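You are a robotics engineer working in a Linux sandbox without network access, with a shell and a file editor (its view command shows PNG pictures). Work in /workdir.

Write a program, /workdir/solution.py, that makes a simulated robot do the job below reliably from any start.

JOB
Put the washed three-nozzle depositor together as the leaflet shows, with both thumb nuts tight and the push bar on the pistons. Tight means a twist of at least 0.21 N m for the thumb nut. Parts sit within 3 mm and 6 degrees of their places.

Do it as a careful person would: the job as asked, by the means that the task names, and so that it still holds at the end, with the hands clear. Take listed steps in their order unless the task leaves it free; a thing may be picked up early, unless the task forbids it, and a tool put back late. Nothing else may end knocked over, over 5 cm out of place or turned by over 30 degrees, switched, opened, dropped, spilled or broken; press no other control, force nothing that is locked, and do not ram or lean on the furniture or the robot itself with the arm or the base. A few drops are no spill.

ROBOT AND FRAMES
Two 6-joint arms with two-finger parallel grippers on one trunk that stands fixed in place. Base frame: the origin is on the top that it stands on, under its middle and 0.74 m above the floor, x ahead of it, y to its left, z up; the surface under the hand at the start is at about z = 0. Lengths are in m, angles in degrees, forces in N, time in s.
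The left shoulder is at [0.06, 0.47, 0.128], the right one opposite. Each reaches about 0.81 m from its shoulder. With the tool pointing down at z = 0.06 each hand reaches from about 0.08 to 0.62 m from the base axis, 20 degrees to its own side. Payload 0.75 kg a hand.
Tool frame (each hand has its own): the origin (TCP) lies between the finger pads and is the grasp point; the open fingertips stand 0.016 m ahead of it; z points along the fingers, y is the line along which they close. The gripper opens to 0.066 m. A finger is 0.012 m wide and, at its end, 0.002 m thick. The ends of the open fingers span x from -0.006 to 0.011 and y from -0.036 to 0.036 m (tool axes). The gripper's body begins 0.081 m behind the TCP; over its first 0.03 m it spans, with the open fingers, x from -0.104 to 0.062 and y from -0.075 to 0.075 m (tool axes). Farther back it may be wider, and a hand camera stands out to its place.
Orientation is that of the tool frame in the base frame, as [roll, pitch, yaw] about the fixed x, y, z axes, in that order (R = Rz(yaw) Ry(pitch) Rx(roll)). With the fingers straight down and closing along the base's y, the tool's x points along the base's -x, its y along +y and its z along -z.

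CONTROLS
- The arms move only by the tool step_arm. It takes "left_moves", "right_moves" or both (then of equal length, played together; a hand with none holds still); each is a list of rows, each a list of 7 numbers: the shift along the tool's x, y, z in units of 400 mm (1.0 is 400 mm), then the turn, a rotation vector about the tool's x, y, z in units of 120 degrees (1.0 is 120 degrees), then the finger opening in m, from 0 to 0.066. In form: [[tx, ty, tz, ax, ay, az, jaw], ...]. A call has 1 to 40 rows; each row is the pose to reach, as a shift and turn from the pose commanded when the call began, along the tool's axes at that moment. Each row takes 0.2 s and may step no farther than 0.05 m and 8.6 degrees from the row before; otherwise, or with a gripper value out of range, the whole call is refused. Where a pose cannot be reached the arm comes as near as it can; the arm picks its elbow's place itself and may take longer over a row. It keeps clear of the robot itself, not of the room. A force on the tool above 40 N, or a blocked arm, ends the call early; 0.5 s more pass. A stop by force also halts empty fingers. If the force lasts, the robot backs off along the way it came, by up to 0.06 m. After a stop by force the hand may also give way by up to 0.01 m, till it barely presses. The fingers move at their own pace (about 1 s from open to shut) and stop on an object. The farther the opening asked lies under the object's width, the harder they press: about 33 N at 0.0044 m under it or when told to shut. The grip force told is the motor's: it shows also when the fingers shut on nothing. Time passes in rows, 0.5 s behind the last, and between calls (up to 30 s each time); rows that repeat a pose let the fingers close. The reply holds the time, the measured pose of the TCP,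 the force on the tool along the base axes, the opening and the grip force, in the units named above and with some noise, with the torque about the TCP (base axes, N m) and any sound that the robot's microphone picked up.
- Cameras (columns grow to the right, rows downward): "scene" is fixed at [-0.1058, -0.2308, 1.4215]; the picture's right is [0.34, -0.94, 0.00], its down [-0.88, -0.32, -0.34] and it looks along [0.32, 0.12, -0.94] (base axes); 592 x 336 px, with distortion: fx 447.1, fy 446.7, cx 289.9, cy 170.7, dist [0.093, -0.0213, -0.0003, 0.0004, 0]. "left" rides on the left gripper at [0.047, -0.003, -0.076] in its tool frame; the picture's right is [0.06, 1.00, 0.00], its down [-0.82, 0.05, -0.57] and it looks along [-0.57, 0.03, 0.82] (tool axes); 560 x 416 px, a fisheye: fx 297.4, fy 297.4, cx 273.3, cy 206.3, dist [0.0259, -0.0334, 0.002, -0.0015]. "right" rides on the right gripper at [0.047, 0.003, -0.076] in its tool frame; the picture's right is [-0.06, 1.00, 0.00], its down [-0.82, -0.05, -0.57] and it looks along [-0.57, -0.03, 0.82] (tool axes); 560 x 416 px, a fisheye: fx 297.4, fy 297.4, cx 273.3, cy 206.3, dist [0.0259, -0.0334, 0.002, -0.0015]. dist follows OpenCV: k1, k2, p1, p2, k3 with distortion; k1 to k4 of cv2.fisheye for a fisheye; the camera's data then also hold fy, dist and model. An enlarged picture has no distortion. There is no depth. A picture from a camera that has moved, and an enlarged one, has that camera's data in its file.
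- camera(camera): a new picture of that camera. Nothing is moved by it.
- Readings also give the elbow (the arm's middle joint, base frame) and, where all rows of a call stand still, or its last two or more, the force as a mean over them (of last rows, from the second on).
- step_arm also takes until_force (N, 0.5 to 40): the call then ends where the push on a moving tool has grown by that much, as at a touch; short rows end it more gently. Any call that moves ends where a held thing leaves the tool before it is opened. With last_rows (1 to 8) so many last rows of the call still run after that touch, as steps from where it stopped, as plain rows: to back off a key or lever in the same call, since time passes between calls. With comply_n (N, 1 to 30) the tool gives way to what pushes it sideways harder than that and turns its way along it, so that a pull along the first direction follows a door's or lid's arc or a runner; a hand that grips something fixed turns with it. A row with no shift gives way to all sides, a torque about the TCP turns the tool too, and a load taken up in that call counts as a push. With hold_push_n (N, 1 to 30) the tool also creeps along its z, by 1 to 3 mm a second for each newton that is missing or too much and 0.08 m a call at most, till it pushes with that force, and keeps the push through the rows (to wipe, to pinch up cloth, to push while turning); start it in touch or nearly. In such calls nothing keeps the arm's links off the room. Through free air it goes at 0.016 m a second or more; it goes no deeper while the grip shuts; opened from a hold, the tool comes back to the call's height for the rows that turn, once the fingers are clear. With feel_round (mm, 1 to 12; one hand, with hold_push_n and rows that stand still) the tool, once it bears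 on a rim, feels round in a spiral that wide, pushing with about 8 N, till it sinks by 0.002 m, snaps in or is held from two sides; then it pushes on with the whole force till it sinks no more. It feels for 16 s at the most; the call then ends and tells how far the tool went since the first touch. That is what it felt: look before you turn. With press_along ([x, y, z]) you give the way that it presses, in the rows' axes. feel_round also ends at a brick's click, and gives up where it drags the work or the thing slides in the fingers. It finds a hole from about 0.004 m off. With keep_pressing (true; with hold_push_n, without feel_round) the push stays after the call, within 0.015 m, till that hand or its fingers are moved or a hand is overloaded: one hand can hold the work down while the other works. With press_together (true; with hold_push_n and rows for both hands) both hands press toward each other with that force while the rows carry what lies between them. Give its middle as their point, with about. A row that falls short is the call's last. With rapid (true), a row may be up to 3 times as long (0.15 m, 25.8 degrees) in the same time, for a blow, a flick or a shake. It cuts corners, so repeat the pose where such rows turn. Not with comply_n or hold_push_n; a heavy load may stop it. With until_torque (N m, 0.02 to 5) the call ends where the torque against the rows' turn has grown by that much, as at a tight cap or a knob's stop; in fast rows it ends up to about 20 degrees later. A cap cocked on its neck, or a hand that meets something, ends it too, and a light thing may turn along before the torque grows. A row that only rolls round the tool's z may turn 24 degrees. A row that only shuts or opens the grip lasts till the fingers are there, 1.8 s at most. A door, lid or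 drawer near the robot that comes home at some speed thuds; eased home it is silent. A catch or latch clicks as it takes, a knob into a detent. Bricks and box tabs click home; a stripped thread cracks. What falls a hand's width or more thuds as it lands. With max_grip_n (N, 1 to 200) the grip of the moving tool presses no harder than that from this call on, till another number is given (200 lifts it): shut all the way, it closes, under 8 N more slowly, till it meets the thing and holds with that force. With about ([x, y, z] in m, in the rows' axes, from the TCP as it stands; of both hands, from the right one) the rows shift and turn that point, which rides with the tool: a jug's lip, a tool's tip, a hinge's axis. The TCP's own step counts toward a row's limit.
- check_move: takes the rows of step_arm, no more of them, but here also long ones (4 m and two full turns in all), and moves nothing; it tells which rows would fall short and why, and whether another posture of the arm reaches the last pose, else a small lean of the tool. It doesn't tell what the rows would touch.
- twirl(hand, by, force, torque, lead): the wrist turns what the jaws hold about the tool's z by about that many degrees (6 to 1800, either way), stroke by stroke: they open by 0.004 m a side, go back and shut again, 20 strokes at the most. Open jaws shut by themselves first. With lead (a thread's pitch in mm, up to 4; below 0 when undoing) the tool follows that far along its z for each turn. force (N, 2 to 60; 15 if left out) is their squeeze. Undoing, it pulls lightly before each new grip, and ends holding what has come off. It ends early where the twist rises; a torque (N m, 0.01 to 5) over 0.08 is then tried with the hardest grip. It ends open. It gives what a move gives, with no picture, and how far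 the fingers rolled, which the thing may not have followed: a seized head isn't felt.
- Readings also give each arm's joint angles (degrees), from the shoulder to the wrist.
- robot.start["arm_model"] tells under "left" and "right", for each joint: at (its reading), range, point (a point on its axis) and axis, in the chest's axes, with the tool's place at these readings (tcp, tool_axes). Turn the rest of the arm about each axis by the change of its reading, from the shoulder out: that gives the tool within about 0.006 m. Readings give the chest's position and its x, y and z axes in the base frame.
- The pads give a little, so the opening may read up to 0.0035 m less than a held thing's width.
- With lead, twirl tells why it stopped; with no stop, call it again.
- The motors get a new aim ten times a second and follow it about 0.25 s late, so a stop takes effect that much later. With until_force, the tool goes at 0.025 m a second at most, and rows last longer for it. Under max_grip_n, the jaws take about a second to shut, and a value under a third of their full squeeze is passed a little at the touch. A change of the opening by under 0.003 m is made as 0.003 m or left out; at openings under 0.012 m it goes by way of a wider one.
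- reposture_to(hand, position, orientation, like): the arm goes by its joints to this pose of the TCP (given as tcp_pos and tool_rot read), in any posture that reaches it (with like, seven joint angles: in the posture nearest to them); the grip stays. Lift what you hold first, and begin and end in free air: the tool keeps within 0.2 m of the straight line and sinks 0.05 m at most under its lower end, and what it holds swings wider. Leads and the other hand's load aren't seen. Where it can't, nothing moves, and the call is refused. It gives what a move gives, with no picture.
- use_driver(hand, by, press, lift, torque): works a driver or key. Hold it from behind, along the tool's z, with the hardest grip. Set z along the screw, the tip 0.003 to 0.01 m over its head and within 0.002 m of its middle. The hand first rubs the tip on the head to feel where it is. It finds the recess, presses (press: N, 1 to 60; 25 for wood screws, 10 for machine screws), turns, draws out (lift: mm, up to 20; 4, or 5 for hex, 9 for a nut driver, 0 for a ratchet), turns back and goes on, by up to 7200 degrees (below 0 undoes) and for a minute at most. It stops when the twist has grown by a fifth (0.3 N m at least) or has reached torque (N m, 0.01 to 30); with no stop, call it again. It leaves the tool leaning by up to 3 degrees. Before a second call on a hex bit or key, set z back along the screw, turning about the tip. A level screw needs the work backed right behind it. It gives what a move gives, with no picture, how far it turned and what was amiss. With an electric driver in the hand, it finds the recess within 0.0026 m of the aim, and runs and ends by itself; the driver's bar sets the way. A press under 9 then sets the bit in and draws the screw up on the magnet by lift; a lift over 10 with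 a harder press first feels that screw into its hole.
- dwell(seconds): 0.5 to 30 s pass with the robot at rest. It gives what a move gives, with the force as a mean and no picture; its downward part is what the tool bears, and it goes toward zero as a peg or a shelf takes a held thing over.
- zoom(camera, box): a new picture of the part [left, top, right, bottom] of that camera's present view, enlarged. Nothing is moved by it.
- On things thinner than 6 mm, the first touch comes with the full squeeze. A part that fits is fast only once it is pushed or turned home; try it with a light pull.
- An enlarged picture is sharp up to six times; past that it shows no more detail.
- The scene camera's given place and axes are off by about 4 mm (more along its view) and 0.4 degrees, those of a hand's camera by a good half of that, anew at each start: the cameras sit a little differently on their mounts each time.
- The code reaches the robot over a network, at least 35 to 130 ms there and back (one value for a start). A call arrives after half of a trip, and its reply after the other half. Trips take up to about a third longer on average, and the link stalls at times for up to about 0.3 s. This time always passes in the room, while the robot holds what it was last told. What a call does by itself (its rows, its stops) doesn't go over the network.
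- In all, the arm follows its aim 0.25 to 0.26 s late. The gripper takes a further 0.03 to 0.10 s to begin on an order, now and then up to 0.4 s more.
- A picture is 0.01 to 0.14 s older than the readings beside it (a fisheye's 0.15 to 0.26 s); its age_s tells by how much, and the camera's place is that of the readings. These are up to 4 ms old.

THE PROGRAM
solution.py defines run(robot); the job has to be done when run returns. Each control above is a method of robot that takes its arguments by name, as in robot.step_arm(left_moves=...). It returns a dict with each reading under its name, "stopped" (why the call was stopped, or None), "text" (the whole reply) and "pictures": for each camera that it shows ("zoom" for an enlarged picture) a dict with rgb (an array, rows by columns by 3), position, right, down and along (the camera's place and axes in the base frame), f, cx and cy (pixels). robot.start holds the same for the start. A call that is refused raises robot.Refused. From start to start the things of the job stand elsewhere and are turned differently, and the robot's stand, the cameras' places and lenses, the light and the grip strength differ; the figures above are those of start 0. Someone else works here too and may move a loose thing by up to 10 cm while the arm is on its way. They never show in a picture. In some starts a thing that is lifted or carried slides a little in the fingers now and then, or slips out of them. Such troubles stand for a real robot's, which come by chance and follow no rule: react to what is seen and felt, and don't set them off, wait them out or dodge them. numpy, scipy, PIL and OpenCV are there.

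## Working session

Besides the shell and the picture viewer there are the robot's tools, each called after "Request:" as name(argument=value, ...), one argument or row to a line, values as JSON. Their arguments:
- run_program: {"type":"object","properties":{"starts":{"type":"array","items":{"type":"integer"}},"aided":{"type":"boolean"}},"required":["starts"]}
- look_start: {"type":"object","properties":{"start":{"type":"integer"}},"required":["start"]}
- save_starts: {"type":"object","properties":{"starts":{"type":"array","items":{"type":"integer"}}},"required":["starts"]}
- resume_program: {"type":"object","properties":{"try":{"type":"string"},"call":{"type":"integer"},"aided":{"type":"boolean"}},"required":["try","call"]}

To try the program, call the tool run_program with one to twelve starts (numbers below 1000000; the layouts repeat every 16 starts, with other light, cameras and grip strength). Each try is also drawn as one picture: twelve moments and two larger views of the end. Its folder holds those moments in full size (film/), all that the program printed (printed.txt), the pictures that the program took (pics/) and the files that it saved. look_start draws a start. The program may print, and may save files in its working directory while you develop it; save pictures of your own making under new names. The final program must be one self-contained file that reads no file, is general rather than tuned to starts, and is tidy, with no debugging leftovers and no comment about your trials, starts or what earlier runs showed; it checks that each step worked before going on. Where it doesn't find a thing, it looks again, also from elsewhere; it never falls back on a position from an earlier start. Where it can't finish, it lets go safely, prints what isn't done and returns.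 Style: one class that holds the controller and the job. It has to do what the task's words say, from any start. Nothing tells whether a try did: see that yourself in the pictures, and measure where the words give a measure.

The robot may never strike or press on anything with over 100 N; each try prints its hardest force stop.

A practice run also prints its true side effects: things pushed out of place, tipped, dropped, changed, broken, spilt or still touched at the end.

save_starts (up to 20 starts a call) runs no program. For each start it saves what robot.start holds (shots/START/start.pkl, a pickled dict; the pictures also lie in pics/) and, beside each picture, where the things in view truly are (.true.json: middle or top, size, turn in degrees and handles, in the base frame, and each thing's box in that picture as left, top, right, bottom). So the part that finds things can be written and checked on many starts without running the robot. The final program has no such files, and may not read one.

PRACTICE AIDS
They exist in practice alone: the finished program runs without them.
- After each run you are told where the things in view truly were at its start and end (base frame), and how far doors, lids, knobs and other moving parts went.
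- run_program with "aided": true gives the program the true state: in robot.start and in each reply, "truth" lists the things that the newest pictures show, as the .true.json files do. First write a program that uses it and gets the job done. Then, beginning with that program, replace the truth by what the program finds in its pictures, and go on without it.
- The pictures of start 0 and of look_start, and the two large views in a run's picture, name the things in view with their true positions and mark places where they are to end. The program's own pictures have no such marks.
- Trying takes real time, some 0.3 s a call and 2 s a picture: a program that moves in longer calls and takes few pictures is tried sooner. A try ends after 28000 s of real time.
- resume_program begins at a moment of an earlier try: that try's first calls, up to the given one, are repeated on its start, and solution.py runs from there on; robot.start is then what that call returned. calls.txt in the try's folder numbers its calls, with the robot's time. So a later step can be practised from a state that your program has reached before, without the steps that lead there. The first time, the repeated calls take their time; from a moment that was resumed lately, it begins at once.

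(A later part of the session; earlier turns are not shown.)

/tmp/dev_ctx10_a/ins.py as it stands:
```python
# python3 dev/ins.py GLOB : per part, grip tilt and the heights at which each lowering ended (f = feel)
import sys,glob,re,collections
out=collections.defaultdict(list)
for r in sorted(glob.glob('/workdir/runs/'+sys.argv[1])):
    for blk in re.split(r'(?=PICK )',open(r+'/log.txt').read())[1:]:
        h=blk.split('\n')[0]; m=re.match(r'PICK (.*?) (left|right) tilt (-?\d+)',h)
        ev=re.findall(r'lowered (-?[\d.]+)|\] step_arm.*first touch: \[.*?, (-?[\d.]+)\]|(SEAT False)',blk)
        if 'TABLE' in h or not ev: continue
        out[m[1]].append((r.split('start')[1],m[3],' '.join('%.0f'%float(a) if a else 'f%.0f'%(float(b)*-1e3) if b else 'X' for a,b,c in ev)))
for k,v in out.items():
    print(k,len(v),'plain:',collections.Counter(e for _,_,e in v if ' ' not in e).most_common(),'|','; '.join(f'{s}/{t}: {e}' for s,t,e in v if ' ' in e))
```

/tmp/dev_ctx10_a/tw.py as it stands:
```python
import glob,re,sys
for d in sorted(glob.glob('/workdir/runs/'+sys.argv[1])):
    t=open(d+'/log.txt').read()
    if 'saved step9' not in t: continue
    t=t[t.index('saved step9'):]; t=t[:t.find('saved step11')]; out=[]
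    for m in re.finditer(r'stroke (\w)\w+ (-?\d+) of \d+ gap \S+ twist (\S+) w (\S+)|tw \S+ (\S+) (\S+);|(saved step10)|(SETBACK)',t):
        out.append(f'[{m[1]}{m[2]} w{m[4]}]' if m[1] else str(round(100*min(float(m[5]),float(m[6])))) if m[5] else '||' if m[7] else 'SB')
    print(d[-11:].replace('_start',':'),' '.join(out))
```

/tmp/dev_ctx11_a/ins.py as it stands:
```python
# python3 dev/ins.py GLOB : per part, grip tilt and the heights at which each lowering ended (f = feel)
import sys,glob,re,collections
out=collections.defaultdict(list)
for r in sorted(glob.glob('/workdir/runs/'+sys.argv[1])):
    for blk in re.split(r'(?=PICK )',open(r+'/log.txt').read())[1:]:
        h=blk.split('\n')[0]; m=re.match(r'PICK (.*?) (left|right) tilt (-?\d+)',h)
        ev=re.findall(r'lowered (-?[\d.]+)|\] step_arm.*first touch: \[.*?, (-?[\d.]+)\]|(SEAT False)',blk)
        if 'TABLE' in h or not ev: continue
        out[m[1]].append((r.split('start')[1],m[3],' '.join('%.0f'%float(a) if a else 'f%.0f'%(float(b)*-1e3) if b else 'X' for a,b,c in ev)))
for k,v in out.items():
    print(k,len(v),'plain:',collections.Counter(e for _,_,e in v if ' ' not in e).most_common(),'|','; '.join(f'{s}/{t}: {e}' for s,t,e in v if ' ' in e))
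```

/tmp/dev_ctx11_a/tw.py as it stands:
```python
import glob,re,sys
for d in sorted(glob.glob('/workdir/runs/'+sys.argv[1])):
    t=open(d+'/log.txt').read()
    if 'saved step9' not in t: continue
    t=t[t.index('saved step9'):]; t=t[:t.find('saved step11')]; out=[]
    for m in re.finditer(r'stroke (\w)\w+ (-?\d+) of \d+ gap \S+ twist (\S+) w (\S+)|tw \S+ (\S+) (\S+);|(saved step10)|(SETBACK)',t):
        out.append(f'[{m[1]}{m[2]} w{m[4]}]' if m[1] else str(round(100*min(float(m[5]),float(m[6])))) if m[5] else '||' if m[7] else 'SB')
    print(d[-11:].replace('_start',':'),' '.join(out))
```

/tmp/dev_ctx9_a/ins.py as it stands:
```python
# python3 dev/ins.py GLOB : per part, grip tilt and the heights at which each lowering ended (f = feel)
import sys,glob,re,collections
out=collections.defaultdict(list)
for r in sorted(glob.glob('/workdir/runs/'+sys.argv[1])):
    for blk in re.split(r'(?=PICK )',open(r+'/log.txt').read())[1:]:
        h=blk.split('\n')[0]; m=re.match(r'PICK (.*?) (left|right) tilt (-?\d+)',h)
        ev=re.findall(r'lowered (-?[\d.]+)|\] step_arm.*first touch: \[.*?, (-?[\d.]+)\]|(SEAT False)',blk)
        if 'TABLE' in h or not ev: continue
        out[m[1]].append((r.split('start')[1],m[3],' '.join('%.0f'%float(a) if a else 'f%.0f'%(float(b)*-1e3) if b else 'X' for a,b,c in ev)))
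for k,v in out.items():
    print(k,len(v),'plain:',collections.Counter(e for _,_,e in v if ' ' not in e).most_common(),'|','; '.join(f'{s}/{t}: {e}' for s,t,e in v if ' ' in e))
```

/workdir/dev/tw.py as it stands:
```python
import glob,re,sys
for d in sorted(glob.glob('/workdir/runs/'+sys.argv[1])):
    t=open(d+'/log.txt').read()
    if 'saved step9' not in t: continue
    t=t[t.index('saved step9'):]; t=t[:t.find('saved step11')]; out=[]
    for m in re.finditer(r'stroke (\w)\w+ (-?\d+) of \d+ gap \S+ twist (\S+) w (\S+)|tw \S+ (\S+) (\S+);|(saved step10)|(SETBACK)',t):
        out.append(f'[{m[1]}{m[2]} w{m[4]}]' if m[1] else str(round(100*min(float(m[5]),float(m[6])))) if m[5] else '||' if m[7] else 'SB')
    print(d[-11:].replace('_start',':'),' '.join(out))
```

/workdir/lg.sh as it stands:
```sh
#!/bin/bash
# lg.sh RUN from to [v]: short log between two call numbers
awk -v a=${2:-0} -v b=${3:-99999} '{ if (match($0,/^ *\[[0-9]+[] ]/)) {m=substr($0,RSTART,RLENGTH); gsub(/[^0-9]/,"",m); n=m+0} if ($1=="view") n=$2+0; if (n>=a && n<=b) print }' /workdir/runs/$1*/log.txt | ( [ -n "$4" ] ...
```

Request:
run_program(
  starts=[62,63,64,65,66,67,68,69],
  aided=true,
)

```text
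start 62: the program ran to its end; ended at 1337 s after 974 calls; force stops 0; side effects: none; picture: runs/047_start62/film.png
truly, at the start (base frame, m): depositor frame middle [0.287, 0.035, 0.086], turned -169.0 degrees; depositor nozzle middle [0.32, 0.367, 0.04], turned -88.0 degrees; depositor barrel middle [0.226, 0.456, 0.019], turned -171.0 degrees; depositor piston middle [0.447, -0.127, 0.074], turned -133.0 degrees; depositor nozzle middle [0.322, 0.306, 0.04], turned -88.0 degrees; depositor barrel middle [0.494, 0.31, 0.02], turned 87.0 degrees; depositor piston middle [0.447, -0.206, 0.074], turned -33.0 degrees; depositor nozzle middle [0.324, 0.244, 0.04], turned -88.0 degrees; depositor barrel middle [0.458, 0.145, 0.02], turned -173.0 degrees; depositor piston middle [0.34, -0.129, 0.074], turned -74.0 degrees; clamp plate middle [0.268, -0.25, 0.024], turned -90.0 degrees; push bar middle [0.344, -0.25, 0.027], turned -90.0 degrees; thumb nut middle [0.226, 0.314, 0.017], turned 160.0 degrees; thumb nut middle [0.257, 0.229, 0.017], turned -114.0 degrees; piston drainer middle [0.34, -0.25, 0.01], turned -90.0 degrees; barrel drainer middle [0.334, 0.306, 0.024], turned -88.0 degrees
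truly, at the end (base frame, m): depositor frame middle [0.269, 0.047, 0.086], turned -142.0 degrees; depositor nozzle middle [0.225, 0.012, 0.054], turned -65.0 degrees; depositor barrel middle [0.314, 0.082, 0.102], turned 143.0 degrees; depositor piston middle [0.27, 0.046, 0.142], turned -42.0 degrees; depositor nozzle middle [0.269, 0.046, 0.054], turned -124.0 degrees; depositor barrel middle [0.27, 0.046, 0.102], turned -172.0 degrees; depositor piston middle [0.225, 0.011, 0.142], turned 14.0 degrees; depositor nozzle middle [0.314, 0.082, 0.054], turned 159.0 degrees; depositor barrel middle [0.225, 0.011, 0.102], turned 52.0 degrees; depositor piston middle [0.314, 0.082, 0.142], turned -62.0 degrees; clamp plate middle [0.268, 0.047, 0.146], turned 38.0 degrees; push bar middle [0.27, 0.047, 0.197], turned 38.0 degrees; thumb nut middle [0.35, 0.109, 0.158], turned 121.0 degrees; thumb nut middle [0.189, -0.016, 0.158], turned -150.0 degrees; barrel drainer middle [0.333, 0.306, 0.024], turned -88.0 degrees; piston drainer middle [0.34, -0.25, 0.01], turned -90.0 degrees
Setback: the piston slipped in the hand.
The depositor is put together.

start 63: the program ran to its end; ended at 1143 s after 838 calls; force stops 0; side effects: none; picture: runs/047_start63/film.png
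truly, at the start (base frame, m): depositor frame middle [0.325, 0.023, 0.086], turned -18.0 degrees; depositor nozzle middle [0.328, 0.362, 0.04], turned -90.0 degrees; depositor barrel middle [0.502, 0.369, 0.019], turned 88.0 degrees; depositor piston middle [0.421, -0.463, 0.011], turned -2.0 degrees; depositor nozzle middle [0.328, 0.3, 0.04], turned -90.0 degrees; depositor barrel middle [0.504, 0.295, 0.019], turned -88.0 degrees; depositor piston middle [0.445, -0.23, 0.074], turned -55.0 degrees; depositor nozzle middle [0.328, 0.238, 0.04], turned -90.0 degrees; depositor barrel middle [0.437, 0.139, 0.019], turned 10.0 degrees; depositor piston middle [0.364, -0.459, 0.011], turned 23.0 degrees; clamp plate middle [0.268, -0.25, 0.024], turned -90.0 degrees; push bar middle [0.344, -0.25, 0.027], turned -90.0 degrees; thumb nut middle [0.246, 0.409, 0.01], turned 80.0 degrees; thumb nut middle [0.253, 0.216, 0.017], turned -37.0 degrees; piston drainer middle [0.34, -0.25, 0.01], turned -90.0 degrees; depositor leaflet middle [0.605, 0.049, 0.133], turned -91.0 degrees
truly, at the end (base frame, m): depositor frame middle [0.212, 0.013, 0.086], turned -57.0 degrees; depositor nozzle middle [0.212, 0.013, 0.054], turned -117.0 degrees; depositor barrel middle [0.182, 0.06, 0.102], turned -119.0 degrees; depositor piston middle [0.212, 0.012, 0.142], turned 150.0 degrees; depositor nozzle middle [0.182, 0.06, 0.054], turned -46.0 degrees; depositor barrel middle [0.212, 0.012, 0.102], turned -11.0 degrees; depositor piston middle [0.182, 0.06, 0.142], turned -5.0 degrees; depositor nozzle middle [0.242, -0.034, 0.054], turned 127.0 degrees; depositor barrel middle [0.242, -0.033, 0.102], turned 2.0 degrees; depositor piston middle [0.242, -0.034, 0.142],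 turned 134.0 degrees; clamp plate middle [0.211, 0.013, 0.146], turned 123.0 degrees; push bar middle [0.212, 0.012, 0.197], turned 123.0 degrees; thumb nut middle [0.157, 0.099, 0.158], turned -145.0 degrees; thumb nut middle [0.268, -0.072, 0.158], turned -126.0 degrees; barrel drainer middle [0.339, 0.3, 0.024], turned -90.0 degrees; piston drainer middle [0.34, -0.25, 0.01], turned -90.0 degrees
Setback: the nozzle slipped in the hand.
Setback: the frame doesn't show where it was.
The depositor is put together.

start 64: the program ran to its end; ended at 1311 s after 921 calls; force stops 0; side effects: none; picture: runs/047_start64/film.png
truly, at the start (base frame, m): depositor frame middle [0.243, 0.035, 0.086], turned 156.0 degrees; depositor nozzle middle [0.334, 0.367, 0.04], turned -87.0 degrees; depositor barrel middle [0.285, 0.257, 0.048], turned 100.0 degrees; depositor piston middle [0.382, -0.46, 0.011], turned 5.0 degrees; depositor nozzle middle [0.338, 0.306, 0.04], turned -87.0 degrees; depositor barrel middle [0.418, 0.311, 0.048], turned -87.0 degrees; depositor piston middle [0.441, -0.295, 0.074], turned 95.0 degrees; depositor nozzle middle [0.342, 0.244, 0.04], turned -87.0 degrees; depositor barrel middle [0.422, 0.244, 0.048], turned -87.0 degrees; depositor piston middle [0.525, -0.153, 0.011], turned 86.0 degrees; clamp plate middle [0.267, -0.25, 0.024], turned -88.0 degrees; push bar middle [0.343, -0.248, 0.027], turned -88.0 degrees; thumb nut middle [0.211, 0.362, 0.009], turned -14.0 degrees; thumb nut middle [0.247, 0.193, 0.012], turned -28.0 degrees; depositor leaflet middle [0.597, 0.069, 0.133], turned -89.0 degrees; piston drainer middle [0.339, -0.248, 0.01], turned -88.0 degrees
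truly, at the end (base frame, m): depositor frame middle [0.257, 0.041, 0.086], turned -155.0 degrees; depositor nozzle middle [0.257, 0.041, 0.054], turned 162.0 degrees; depositor barrel middle [0.206, 0.017, 0.102], turned 139.0 degrees; depositor piston middle [0.258, 0.041, 0.142], turned 171.0 degrees; depositor nozzle middle [0.206, 0.017, 0.054], turned -76.0 degrees; depositor barrel middle [0.258, 0.04, 0.102], turned -69.0 degrees; depositor piston middle [0.309, 0.065, 0.142], turned -87.0 degrees; depositor nozzle middle [0.309, 0.064, 0.054], turned -167.0 degrees; depositor barrel middle [0.309, 0.064, 0.102], turned -66.0 degrees; depositor piston middle [0.207, 0.017, 0.142], turned -46.0 degrees; clamp plate middle [0.256, 0.041, 0.146], turned 25.0 degrees; push bar middle [0.258, 0.041, 0.197], turned 25.0 degrees; thumb nut middle [0.164, -0.002, 0.158], turned 107.0 degrees; thumb nut middle [0.35, 0.084, 0.158], turned 130.0 degrees; barrel drainer middle [0.349, 0.309, 0.024], turned -87.0 degrees; piston drainer middle [0.339, -0.248, 0.01], turned -88.0 degrees
Setback: the piston isn't held as it was taken.
The depositor is put together.

start 65: the program ran to its end; ended at 1132 s after 834 calls; force stops 0; side effects: none; picture: runs/047_start65/film.png
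truly, at the start (base frame, m): depositor frame middle [0.242, 0.025, 0.086], turned -92.0 degrees; depositor nozzle middle [0.322, 0.354, 0.04], turned -87.0 degrees; depositor barrel middle [0.409, 0.463, 0.019], turned 1.0 degrees; depositor piston middle [0.375, -0.05, 0.011], turned 179.0 degrees; depositor nozzle middle [0.325, 0.292, 0.04], turned -87.0 degrees; depositor barrel middle [0.502, 0.258, 0.019], turned -89.0 degrees; depositor piston middle [0.423, -0.216, 0.074], turned 93.0 degrees; depositor nozzle middle [0.329, 0.231, 0.04], turned -87.0 degrees; depositor barrel middle [0.245, 0.212, 0.048], turned 126.0 degrees; depositor piston middle [0.451, -0.375, 0.074], turned 35.0 degrees; clamp plate middle [0.264, -0.276, 0.024], turned -84.0 degrees; push bar middle [0.34, -0.268, 0.027], turned -84.0 degrees; thumb nut middle [0.302, 0.413, 0.009], turned -69.0 degrees; thumb nut middle [0.385, 0.34, 0.017], turned 89.0 degrees; piston drainer middle [0.336, -0.268, 0.01], turned -84.0 degrees; barrel drainer middle [0.337, 0.293, 0.024], turned -87.0 degrees
truly, at the end (base frame, m): depositor frame middle [0.24, 0.023, 0.086], turned -92.0 degrees; depositor nozzle middle [0.242, 0.079, 0.054], turned -135.0 degrees; depositor barrel middle [0.24, 0.024, 0.102], turned -18.0 degrees; depositor piston middle [0.239, -0.033, 0.142], turned -6.0 degrees; depositor nozzle middle [0.238, -0.033, 0.054], turned 1.0 degrees; depositor barrel middle [0.242, 0.078, 0.102], turned 57.0 degrees; depositor piston middle [0.24, 0.024, 0.142], turned 133.0 degrees; depositor nozzle middle [0.24, 0.024, 0.054], turned -104.0 degrees; depositor barrel middle [0.239, -0.033, 0.102], turned 128.0 degrees; depositor piston middle [0.243, 0.079, 0.142],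 turned 90.0 degrees; clamp plate middle [0.24, 0.023, 0.146], turned 87.0 degrees; push bar middle [0.241, 0.024, 0.197], turned -93.0 degrees; thumb nut middle [0.244, 0.125, 0.158], turned -80.0 degrees; thumb nut middle [0.236, -0.079, 0.158], turned -97.0 degrees; barrel drainer middle [0.335, 0.293, 0.024], turned -87.0 degrees; piston drainer middle [0.336, -0.268, 0.01], turned -84.0 degrees
The depositor is put together.

start 66: the program ran to its end; ended at 1026 s after 770 calls; force stops 0; side effects: none; picture: runs/047_start66/film.png
truly, at the start (base frame, m): depositor frame middle [0.253, 0.025, 0.086], turned -76.0 degrees; depositor nozzle middle [0.328, 0.362, 0.04], turned -90.0 degrees; depositor barrel middle [0.501, 0.367, 0.019], turned -91.0 degrees; depositor piston middle [0.439, -0.135, 0.074], turned -77.0 degrees; depositor nozzle middle [0.328, 0.3, 0.04], turned -90.0 degrees; depositor barrel middle [0.442, 0.292, 0.048], turned 24.0 degrees; depositor piston middle [0.383, -0.465, 0.011], turned -8.0 degrees; depositor nozzle middle [0.328, 0.239, 0.04], turned -90.0 degrees; depositor barrel middle [0.268, 0.202, 0.048], turned 59.0 degrees; depositor piston middle [0.439, -0.363, 0.074], turned -164.0 degrees; clamp plate middle [0.268, -0.25, 0.024], turned -90.0 degrees; push bar middle [0.344, -0.25, 0.027], turned -90.0 degrees; thumb nut middle [0.219, 0.334, 0.01], turned 109.0 degrees; thumb nut middle [0.449, 0.217, 0.017], turned -92.0 degrees; piston drainer middle [0.34, -0.25, 0.01], turned -90.0 degrees; depositor leaflet middle [0.611, 0.051, 0.133], turned -89.0 degrees
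truly, at the end (base frame, m): depositor frame middle [0.25, 0.017, 0.086], turned -80.0 degrees; depositor nozzle middle [0.259, -0.039, 0.054], turned -20.0 degrees; depositor barrel middle [0.241, 0.071, 0.102], turned 85.0 degrees; depositor piston middle [0.241, 0.072, 0.142], turned -45.0 degrees; depositor nozzle middle [0.25, 0.017, 0.054], turned -94.0 degrees; depositor barrel middle [0.259, -0.039, 0.102], turned -27.0 degrees; depositor piston middle [0.26, -0.038, 0.142], turned -114.0 degrees; depositor nozzle middle [0.241, 0.072, 0.054], turned -156.0 degrees; depositor barrel middle [0.251, 0.017, 0.102], turned 55.0 degrees; depositor piston middle [0.251, 0.018, 0.142], turned -102.0 degrees; clamp plate middle [0.25, 0.018, 0.146], turned 100.0 degrees; push bar middle [0.251, 0.018, 0.197], turned -80.0 degrees; thumb nut middle [0.233, 0.117, 0.158], turned -146.0 degrees; thumb nut middle [0.267, -0.084, 0.158], turned 144.0 degrees; barrel drainer middle [0.34, 0.3, 0.024], turned -90.0 degrees; piston drainer middle [0.34, -0.25, 0.01], turned -90.0 degrees
The depositor is put together.

start 67: the program ran to its end; ended at 1092 s after 811 calls; force stops 0; side effects: none; picture: runs/047_start67/film.png
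truly, at the start (base frame, m): depositor frame middle [0.319, 0.038, 0.086], turned -64.0 degrees; depositor nozzle middle [0.328, 0.362, 0.04], turned -90.0 degrees; depositor barrel middle [0.408, 0.367, 0.048], turned -90.0 degrees; depositor piston middle [0.351, -0.455, 0.011], turned 179.0 degrees; depositor nozzle middle [0.328, 0.3, 0.04], turned -90.0 degrees; depositor barrel middle [0.439, 0.274, 0.048], turned -61.0 degrees; depositor piston middle [0.443, -0.236, 0.074], turned 156.0 degrees; depositor nozzle middle [0.328, 0.238, 0.04], turned -90.0 degrees; depositor barrel middle [0.236, 0.279, 0.048], turned 15.0 degrees; depositor piston middle [0.421, -0.36, 0.074], turned 165.0 degrees; clamp plate middle [0.268, -0.25, 0.024], turned -89.0 degrees; push bar middle [0.344, -0.249, 0.027], turned -89.0 degrees; thumb nut middle [0.262, 0.34, 0.017], turned -90.0 degrees; thumb nut middle [0.246, 0.41, 0.01], turned -30.0 degrees; piston drainer middle [0.34, -0.249, 0.01], turned -89.0 degrees; barrel drainer middle [0.34, 0.3, 0.024], turned -90.0 degrees
truly, at the end (base frame, m): depositor frame middle [0.196, 0.025, 0.086], turned -68.0 degrees; depositor nozzle middle [0.218, -0.027, 0.054], turned 98.0 degrees; depositor barrel middle [0.218, -0.027, 0.102], turned -152.0 degrees; depositor piston middle [0.218, -0.026, 0.142], turned 34.0 degrees; depositor nozzle middle [0.196, 0.025, 0.054], turned -158.0 degrees; depositor barrel middle [0.196, 0.025, 0.102], turned -112.0 degrees; depositor piston middle [0.175, 0.077, 0.142], turned -152.0 degrees; depositor nozzle middle [0.175, 0.077, 0.054], turned -112.0 degrees; depositor barrel middle [0.175, 0.076, 0.102], turned -17.0 degrees; depositor piston middle [0.196, 0.025, 0.142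], turned -135.0 degrees; clamp plate middle [0.196, 0.025, 0.146], turned 112.0 degrees; push bar middle [0.197, 0.026, 0.197], turned 112.0 degrees; thumb nut middle [0.235, -0.069, 0.158], turned -12.0 degrees; thumb nut middle [0.157, 0.12, 0.158], turned 125.0 degrees; barrel drainer middle [0.338, 0.294, 0.024], turned -95.0 degrees; piston drainer middle [0.34, -0.249, 0.01], turned -89.0 degrees
The depositor is put together.

start 68: the program ran to its end; ended at 999 s after 807 calls; force stops 0; side effects: none; picture: runs/047_start68/film.png
truly, at the start (base frame, m): depositor frame middle [0.287, -0.004, 0.086], turned 174.0 degrees; depositor nozzle middle [0.328, 0.362, 0.04], turned -90.0 degrees; depositor barrel middle [0.385, 0.395, 0.048], turned -107.0 degrees; depositor piston middle [0.462, -0.131, 0.066], turned 41.0 degrees; depositor nozzle middle [0.328, 0.3, 0.04], turned -90.0 degrees; depositor barrel middle [0.508, 0.304, 0.019], turned -93.0 degrees; depositor piston middle [0.462, -0.213, 0.066], turned 44.0 degrees; depositor nozzle middle [0.328, 0.239, 0.04], turned -90.0 degrees; depositor barrel middle [0.441, 0.227, 0.048], turned -62.0 degrees; depositor piston middle [0.373, -0.369, 0.074], turned -64.0 degrees; clamp plate middle [0.26, -0.243, 0.024], turned -92.0 degrees; push bar middle [0.336, -0.245, 0.027], turned -92.0 degrees; thumb nut middle [0.232, 0.348, 0.017], turned -33.0 degrees; thumb nut middle [0.248, 0.408, 0.012], turned 165.0 degrees; piston drainer middle [0.332, -0.245, 0.01], turned -92.0 degrees; barrel drainer middle [0.34, 0.3, 0.024], turned -90.0 degrees
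truly, at the end (base frame, m): depositor frame middle [0.267, 0.047, 0.086], turned -160.0 degrees; depositor nozzle middle [0.319, 0.066, 0.054], turned -130.0 degrees; depositor barrel middle [0.215, 0.027, 0.102], turned -107.0 degrees; depositor piston middle [0.268, 0.048, 0.142], turned 74.0 degrees; depositor nozzle middle [0.215, 0.028, 0.054], turned -114.0 degrees; depositor barrel middle [0.319, 0.065, 0.102], turned -99.0 degrees; depositor piston middle [0.215, 0.028, 0.142], turned 93.0 degrees; depositor nozzle middle [0.267, 0.047, 0.054], turned -159.0 degrees; depositor barrel middle [0.268, 0.048, 0.102], turned -48.0 degrees; depositor piston middle [0.32, 0.066, 0.142], turned -105.0 degrees; clamp plate middle [0.268, 0.047, 0.146], turned 20.0 degrees; push bar middle [0.268, 0.048, 0.197], turned 20.0 degrees; thumb nut middle [0.171, 0.011, 0.158], turned -108.0 degrees; thumb nut middle [0.362, 0.082, 0.159], turned -4.0 degrees; barrel drainer middle [0.338, 0.3, 0.024], turned -90.0 degrees; piston drainer middle [0.332, -0.245, 0.01], turned -92.0 degrees
The depositor is put together.

start 69: the program ran to its end; ended at 1181 s after 903 calls; force stops 0; side effects: none; picture: runs/047_start69/film.png
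truly, at the start (base frame, m): depositor frame middle [0.277, 0.025, 0.086], turned 157.0 degrees; depositor nozzle middle [0.278, 0.362, 0.04], turned -90.0 degrees; depositor barrel middle [0.448, 0.384, 0.019], turned -89.0 degrees; depositor piston middle [0.358, -0.135, 0.074], turned 170.0 degrees; depositor nozzle middle [0.278, 0.3, 0.04], turned -90.0 degrees; depositor barrel middle [0.2, 0.451, 0.02], turned 176.0 degrees; depositor piston middle [0.418, -0.346, 0.066], turned -32.0 degrees; depositor nozzle middle [0.278, 0.239, 0.04], turned -90.0 degrees; depositor barrel middle [0.395, 0.144, 0.02], turned 10.0 degrees; depositor piston middle [0.357, -0.367, 0.074], turned 156.0 degrees; clamp plate middle [0.218, -0.25, 0.024], turned -90.0 degrees; push bar middle [0.294, -0.25, 0.027], turned -90.0 degrees; thumb nut middle [0.23, 0.318, 0.017], turned 88.0 degrees; thumb nut middle [0.256, 0.19, 0.01], turned -56.0 degrees; piston drainer middle [0.29, -0.25, 0.01], turned -90.0 degrees; depositor leaflet middle [0.564, 0.053, 0.133], turned -93.0 degrees
truly, at the end (base frame, m): depositor frame middle [0.195, 0.018, 0.086], turned 119.0 degrees; depositor nozzle middle [0.169, 0.066, 0.054], turned -91.0 degrees; depositor barrel middle [0.195, 0.017, 0.102], turned -90.0 degrees; depositor piston middle [0.168, 0.067, 0.142], turned -163.0 degrees; depositor nozzle middle [0.223, -0.032, 0.054], turned 126.0 degrees; depositor barrel middle [0.169, 0.066, 0.102], turned -13.0 degrees; depositor piston middle [0.195, 0.017, 0.142], turned 23.0 degrees; depositor nozzle middle [0.195, 0.017, 0.054], turned -151.0 degrees; depositor barrel middle [0.223, -0.033, 0.102], turned 170.0 degrees; depositor piston middle [0.222, -0.032, 0.142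], turned -143.0 degrees; clamp plate middle [0.196, 0.018, 0.146], turned 119.0 degrees; push bar middle [0.195, 0.018, 0.197], turned 119.0 degrees; thumb nut middle [0.147, 0.107, 0.158], turned -16.0 degrees; thumb nut middle [0.244, -0.072, 0.158], turned 22.0 degrees; barrel drainer middle [0.289, 0.303, 0.024], turned -90.0 degrees; piston drainer middle [0.29, -0.25, 0.01], turned -90.0 degrees
The depositor is put together.
```

```bash
cd /workdir; for s in 62 63 64; do ./sb.sh 047_start$s; done; grep -h "LACK" runs/047*/log.txt | awk '{print $6}' | sort -n | uniq -c | tail -12 | tr '\n' ';'; echo; grep -c "picked False" runs/047*/log.txt | tr '\n' ' '; python3 dev/tw.py '047_*'; python3 dev/ins.py '047_*'
```

```text
[712 t911] PICK piston right tilt -30 z 104 cost 0.29 from [ 447.44 -130.82 7.83] 0 to [270.65 44.02 76.18] 
[723 t928] ('the piston slipped in the hand')
[67 t114] PICK nozzle left tilt 15 z 38 cost 1.21 from [328.86 362.57 17.77] 0 to [245.91 -22.18 32.02] 
[75 t127] ('the nozzle slipped in the hand')
[265 t364] PICK barrel left tilt 60 z 64 cost 1.38 from [543.48 369.69 19.29] 90 to [181.53 65.39 62.07] 
[299 t410] ("the frame doesn't show where it was")
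 view 299 left f982 piston d:0.64(2.7,0.3) frame:0.35(0.0,0.0) barrel:0.70(1.0,0.4)
[764 t1044] PICK piston right tilt 90 z 36 cost 6.68 from [ 455.71 -155.75 17.46] 95 to [ 34.3 -100. 17.99] TABLE 180
[780 t1084] ("the piston isn't held as it was taken")
 view 780 right f274 piston:0.25(0.0,0.0)
      1 0.07;      1 0.11;      1 0.14;      2 0.15;      1 0.16;      1 0.17;      4 0.26;      2 0.30;      2 0.31;      1 0.33;      1 0.34;      1 0.44;
runs/047_start62/log.txt:0 runs/047_start63/log.txt:1 runs/047_start64/log.txt:0 runs/047_start65/log.txt:4 runs/047_start66/log.txt:1 runs/047_start67/log.txt:1 runs/047_start68/log.txt:0 runs/047_start69/log.txt:1 047:62 [r123 w26.4] 17 28 27 31 34 33 35 || [l9 w26.4] 10 35 48
047:63 [r139 w26.4] 27 23 31 35 39 || [l2 w28.3] 29 24 40
047:64 [l134 w26.4] 20 23 38 || [r2 w28.2] 11 31 38
047:65 [l119 w28.3] 19 21 31 31 33 34 33 33 32 28 28 26 [l21 w26.4] 33 10 [l22 w26.4] 34 || [r2 w28.3] 23 19 39
047:66 [l143 w28.4] 15 22 30 37 || [r14 w26.4] 20 24 53
047:67 [l129 w28.5] 15 24 30 35 36 || [r1 w28.1] 13 35 48
047:68 [l150 w26.4] [l149 w26.4] [l46 w26.4] 22 18 48 || [l1 w27.7] 9 37
047:69 [r138 w26.4] 18 20 35 || [l2 w28.5] 21 21 39
nozzle 24 plain: [('1', 8), ('2', 3), ('-0', 3), ('0', 3), ('3', 1), ('5', 1), ('4', 1), ('-1', 1)] | 63/15: 1 X; 65/15: 1 X; 69/15: 0 X
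barrel 24 plain: [('-0', 7), ('-1', 5), ('1', 3), ('0', 3), ('3', 2), ('2', 2)] | 63/30: 14 f15; 63/60: -1 X
clamp plate 8 plain: [('1', 2), ('0', 2), ('-1', 1), ('7', 1), ('2', 1), ('-0', 1)] | 
thumb nut 16 plain: [('8', 6), ('7', 5), ('6', 1)] | 62/0: 21 8; 62/0: 21 20 7; 64/0: 20 7; 68/0: 21 8
piston 26 plain: [('1', 10), ('0', 5), ('-0', 3), ('25', 1), ('2', 1), ('-3', 1)] | 62/-15: 63 -1 X X; 62/-15: 64 f64 -0; 64/45: 65 f67 -2; 65/-30: 63 f34 -1; 66/-30: 64 -1 X
push bar 8 plain: [('1', 3), ('0', 2), ('2', 2), ('-0', 1)] | 
```

```bash
cd /workdir && tail -qn1 runs/047*/log.txt; ls -l --time-style=full-iso runs/047_start62/v/*.jpg | sed -n '1p;$p' | awk '{print $7}'; W=330 ./lg.sh 047_start62 640 900 | grep -v "found\|saved\|LACK" | head -40; W=330 ./lg.sh 047_start64 764 840 v | grep -v "found\|saved\|LACK" | head -24
```

```text
[974 t1336 r2002 c128] saved step14.pkl
[838 t1143 r1700 c90] saved step14.pkl
[921 t1311 r1965 c107] saved step14.pkl
[834 t1132 r1789 c98] saved step14.pkl
[770 t1026 r1520 c74] saved step14.pkl
[811 t1092 r1598 c78] saved step14.pkl
[807 t998 r1571 c68] saved step14.pkl
[903 t1181 r1772 c119] saved step14.pkl
16:44:58.565189404
17:18:13.150376658
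 [663] step_arm: stopped in row 4 (left hand): the torque grew by the amount asked
[663 t857] stroke left 9 of 150 gap 0.0 twist 0.15 w 26.4 [0.35, 0.109, 0.158] tilt 0 yaw 122.0
[670 t865] PICK piston left tilt -45 z 104 cost 0.58 from [ 339.16 -132.95 8.11] 0 to [316.02 78.49 76.2 ] 
[680 t882] picked True 0.0124
(0.6 -1.5 76.4|7) (-1.0 -1.0 72.8|2) (0.2 0.8 68.7|6) (-0.3 -0.3 66.2|6) (0.5 -0.1 63.0|6) (0.6 -0.3 61.4|8) (0.9 -0.5 57.7|8) (1.0 -0.4 55.6|7) (0.8 -0.1 49.9|8) (0.9 -0.3 44.0|9) (0.7 -0.2 35.1|9) (0.6 -0.1 25.4|8) (-0.0 -0.0 18.7|9) (-0.1 0.3 12.4|7) (-0.1 0.5 7.7|9) (-0.7 0.1 3.8|9) (-0.4 0.1 -0.0|8) (-0.5 -1.8 -0.5|13) [708
[712 t911] SEAT True piston est [315.12 77.39 141.58] tilt 0.4 yaw 37.1 T[0.313, 0.081, 0.142] tilt 1 yaw -61.0
[712 t911] PICK piston right tilt -30 z 104 cost 0.29 from [ 447.44 -130.82 7.83] 0 to [270.65 44.02 76.18] 
[722 t926] picked True 0.0127
[723 t928] SETBACK Setback('the piston slipped in the hand')
[725 t932] SURVEY [ 447.44 -130.82 7.83]
[736 t955] surveyed; missing []
(1.1 3.8 25.5|9) (2.9 6.2 25.2|16) (0.9 2.2 25.1|13) (1.5 1.0 24.8|17) [742 t978] lowered 24.8 elbow 91
[744 t981] SURVEY [351.5 -24.04 24.76]
[756 t1000] LEAD [239.19 223.18 48.87]
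[847 t1159] surveyed; missing []
[847 t1159] PICK piston left tilt -15 z 104 cost 0.19 from [350.4 -18.91 -0.07] 0 to [270.25 43.15 76.16] 
[856 t1174] picked True 0.0127
(-0.4 -0.7 74.7|9) (-0.1 -0.1 73.0|8) (0.6 0.1 69.8|9) (1.1 0.2 69.1|8) (1.1 -0.8 63.9|6) (0.9 -1.2 63.6|11) (0.1 -1.8 63.2|22) [877 t1194] lowered 63.2 elbow 64
(-2.2 -0.1 -1.1|0) [879 t1207] lowered -1.1 elbow 78
[883 t1212] SEAT False piston est [269.22 42.35 142.41] tilt 1.2 yaw 37.2 T[0.268, 0.046, 0.142] tilt 2 yaw -89.0
[886 t1215] SEAT False piston est [269.19 42.16 142.76] tilt 1.4 yaw 37.4 T[0.268, 0.046, 0.142] tilt 2 yaw -89.0
[886 t1215] PICK piston left tilt -15 z 104 cost 0.12 from [270.82 41.84 76.78] 1 to [270.72 42.47 76.16] 
[893 t1225] picked True 0.0127
(-0.4 -0.3 -0.3|7) [895 t1230] lowered -0.3 elbow 78
[899 t1234] SEAT True piston est [270.6 42.17 141.92] tilt 0.4 yaw 37.4 T[0.269, 0.046, 0.142] tilt 0 yaw -42.0
[899 t1234] PICK piston right tilt -15 z 104 cost 0.27 from [ 444.7 -212.65 7.66] 0 to [226.13 8.31 76.06] 
[764 t1044] SEAT True piston est [252.87 43.21 143.07] tilt 0.0 yaw -154.8 T[0.258, 0.041, 0.142] tilt 1 yaw 171.0
[764 t1044] PICK piston right tilt 90 z 36 cost 6.68 from [ 455.71 -155.75 17.46] 95 to [ 34.3 -100. 17.99] TABLE 180
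 view 764 right f653 barrel d:0.91(1.6,0.1) frame:0.57(1.5,0.1) clamp pl:0.76(1.1,0.4) piston:0.66(1.1,0.1)
 view 767 right f318 piston d:0.63(1.2,0.1) piston:0.66(2.9,0.1)
[774 t1069] picked True 0.013
[780 t1084] SETBACK Setback("the piston isn't held as it was taken")
 view 780 right f274 piston:0.25(0.0,0.0)
[782 t1088] SURVEY [ 34.3 -100. 17.99]
 view 786 left f381 
 view 789 left f381 
 view 792 left f381 piston d:0.85(0.6,0.1) frame:0.58(0.7,0.5)
[793 t1118] surveyed; missing []
(-27.9 -0.4 -4.1|5) (-19.9 -0.5 -2.5|5) (-13.4 -0.4 -0.5|5) (-8.9 -0.2 -0.5|5) (-5.9 -0.4 -0.7|3) (-3.0 -0.3 -1.3|5) (0.7 -0.1 -0.5|5) (2.3 -0.0 0.0|13) (2.3 0.1 -1.1|13) [804 t1140] lowered -2.2 elbow 111
[806 t1142] SURVEY [ 492.05 -450.14 15.78]
 view 809 right f381 
 view 812 right f381 
 view 815 right f380 piston d:0.77(1.2,0.1) piston d:0.77(0.7,0.1) hand:0.96(0.0,0.0) piston d:0.77(0.6,0.1) hand:0.96(0.0,0.0)
[816 t1156] surveyed; missing []
[816 t1156] PICK piston right tilt -60 z 36 cost 4.57 from [ 491.76 -448.5 16.45] 97 to [300. -50. 0.] TABLE 0
 view 819 right f590 piston d:0.86(1.6,0.1) piston:0.42(1.0,1.5)
[823 t1179] picked True 0.0127
 view 827 right f252 barrel d:0.66(2.9,0.2) piston d:0.61(1.7,0.1) frame:0.51(1.5,0.3) piston:0.64(0.2,1.2)
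 view 830 right f257 barrel d:0.83(0.2,0.0) piston d:0.66(0.1,0.0) frame:0.51(0.2,0.0) piston:0.66(0.1,0.0)
(-0.0 -0.0 2.8|3) (-0.6 -1.2 -0.9|3) (-0.5 0.7 -0.8|6) [833 t1192] lowered -0.8 elbow 75
```

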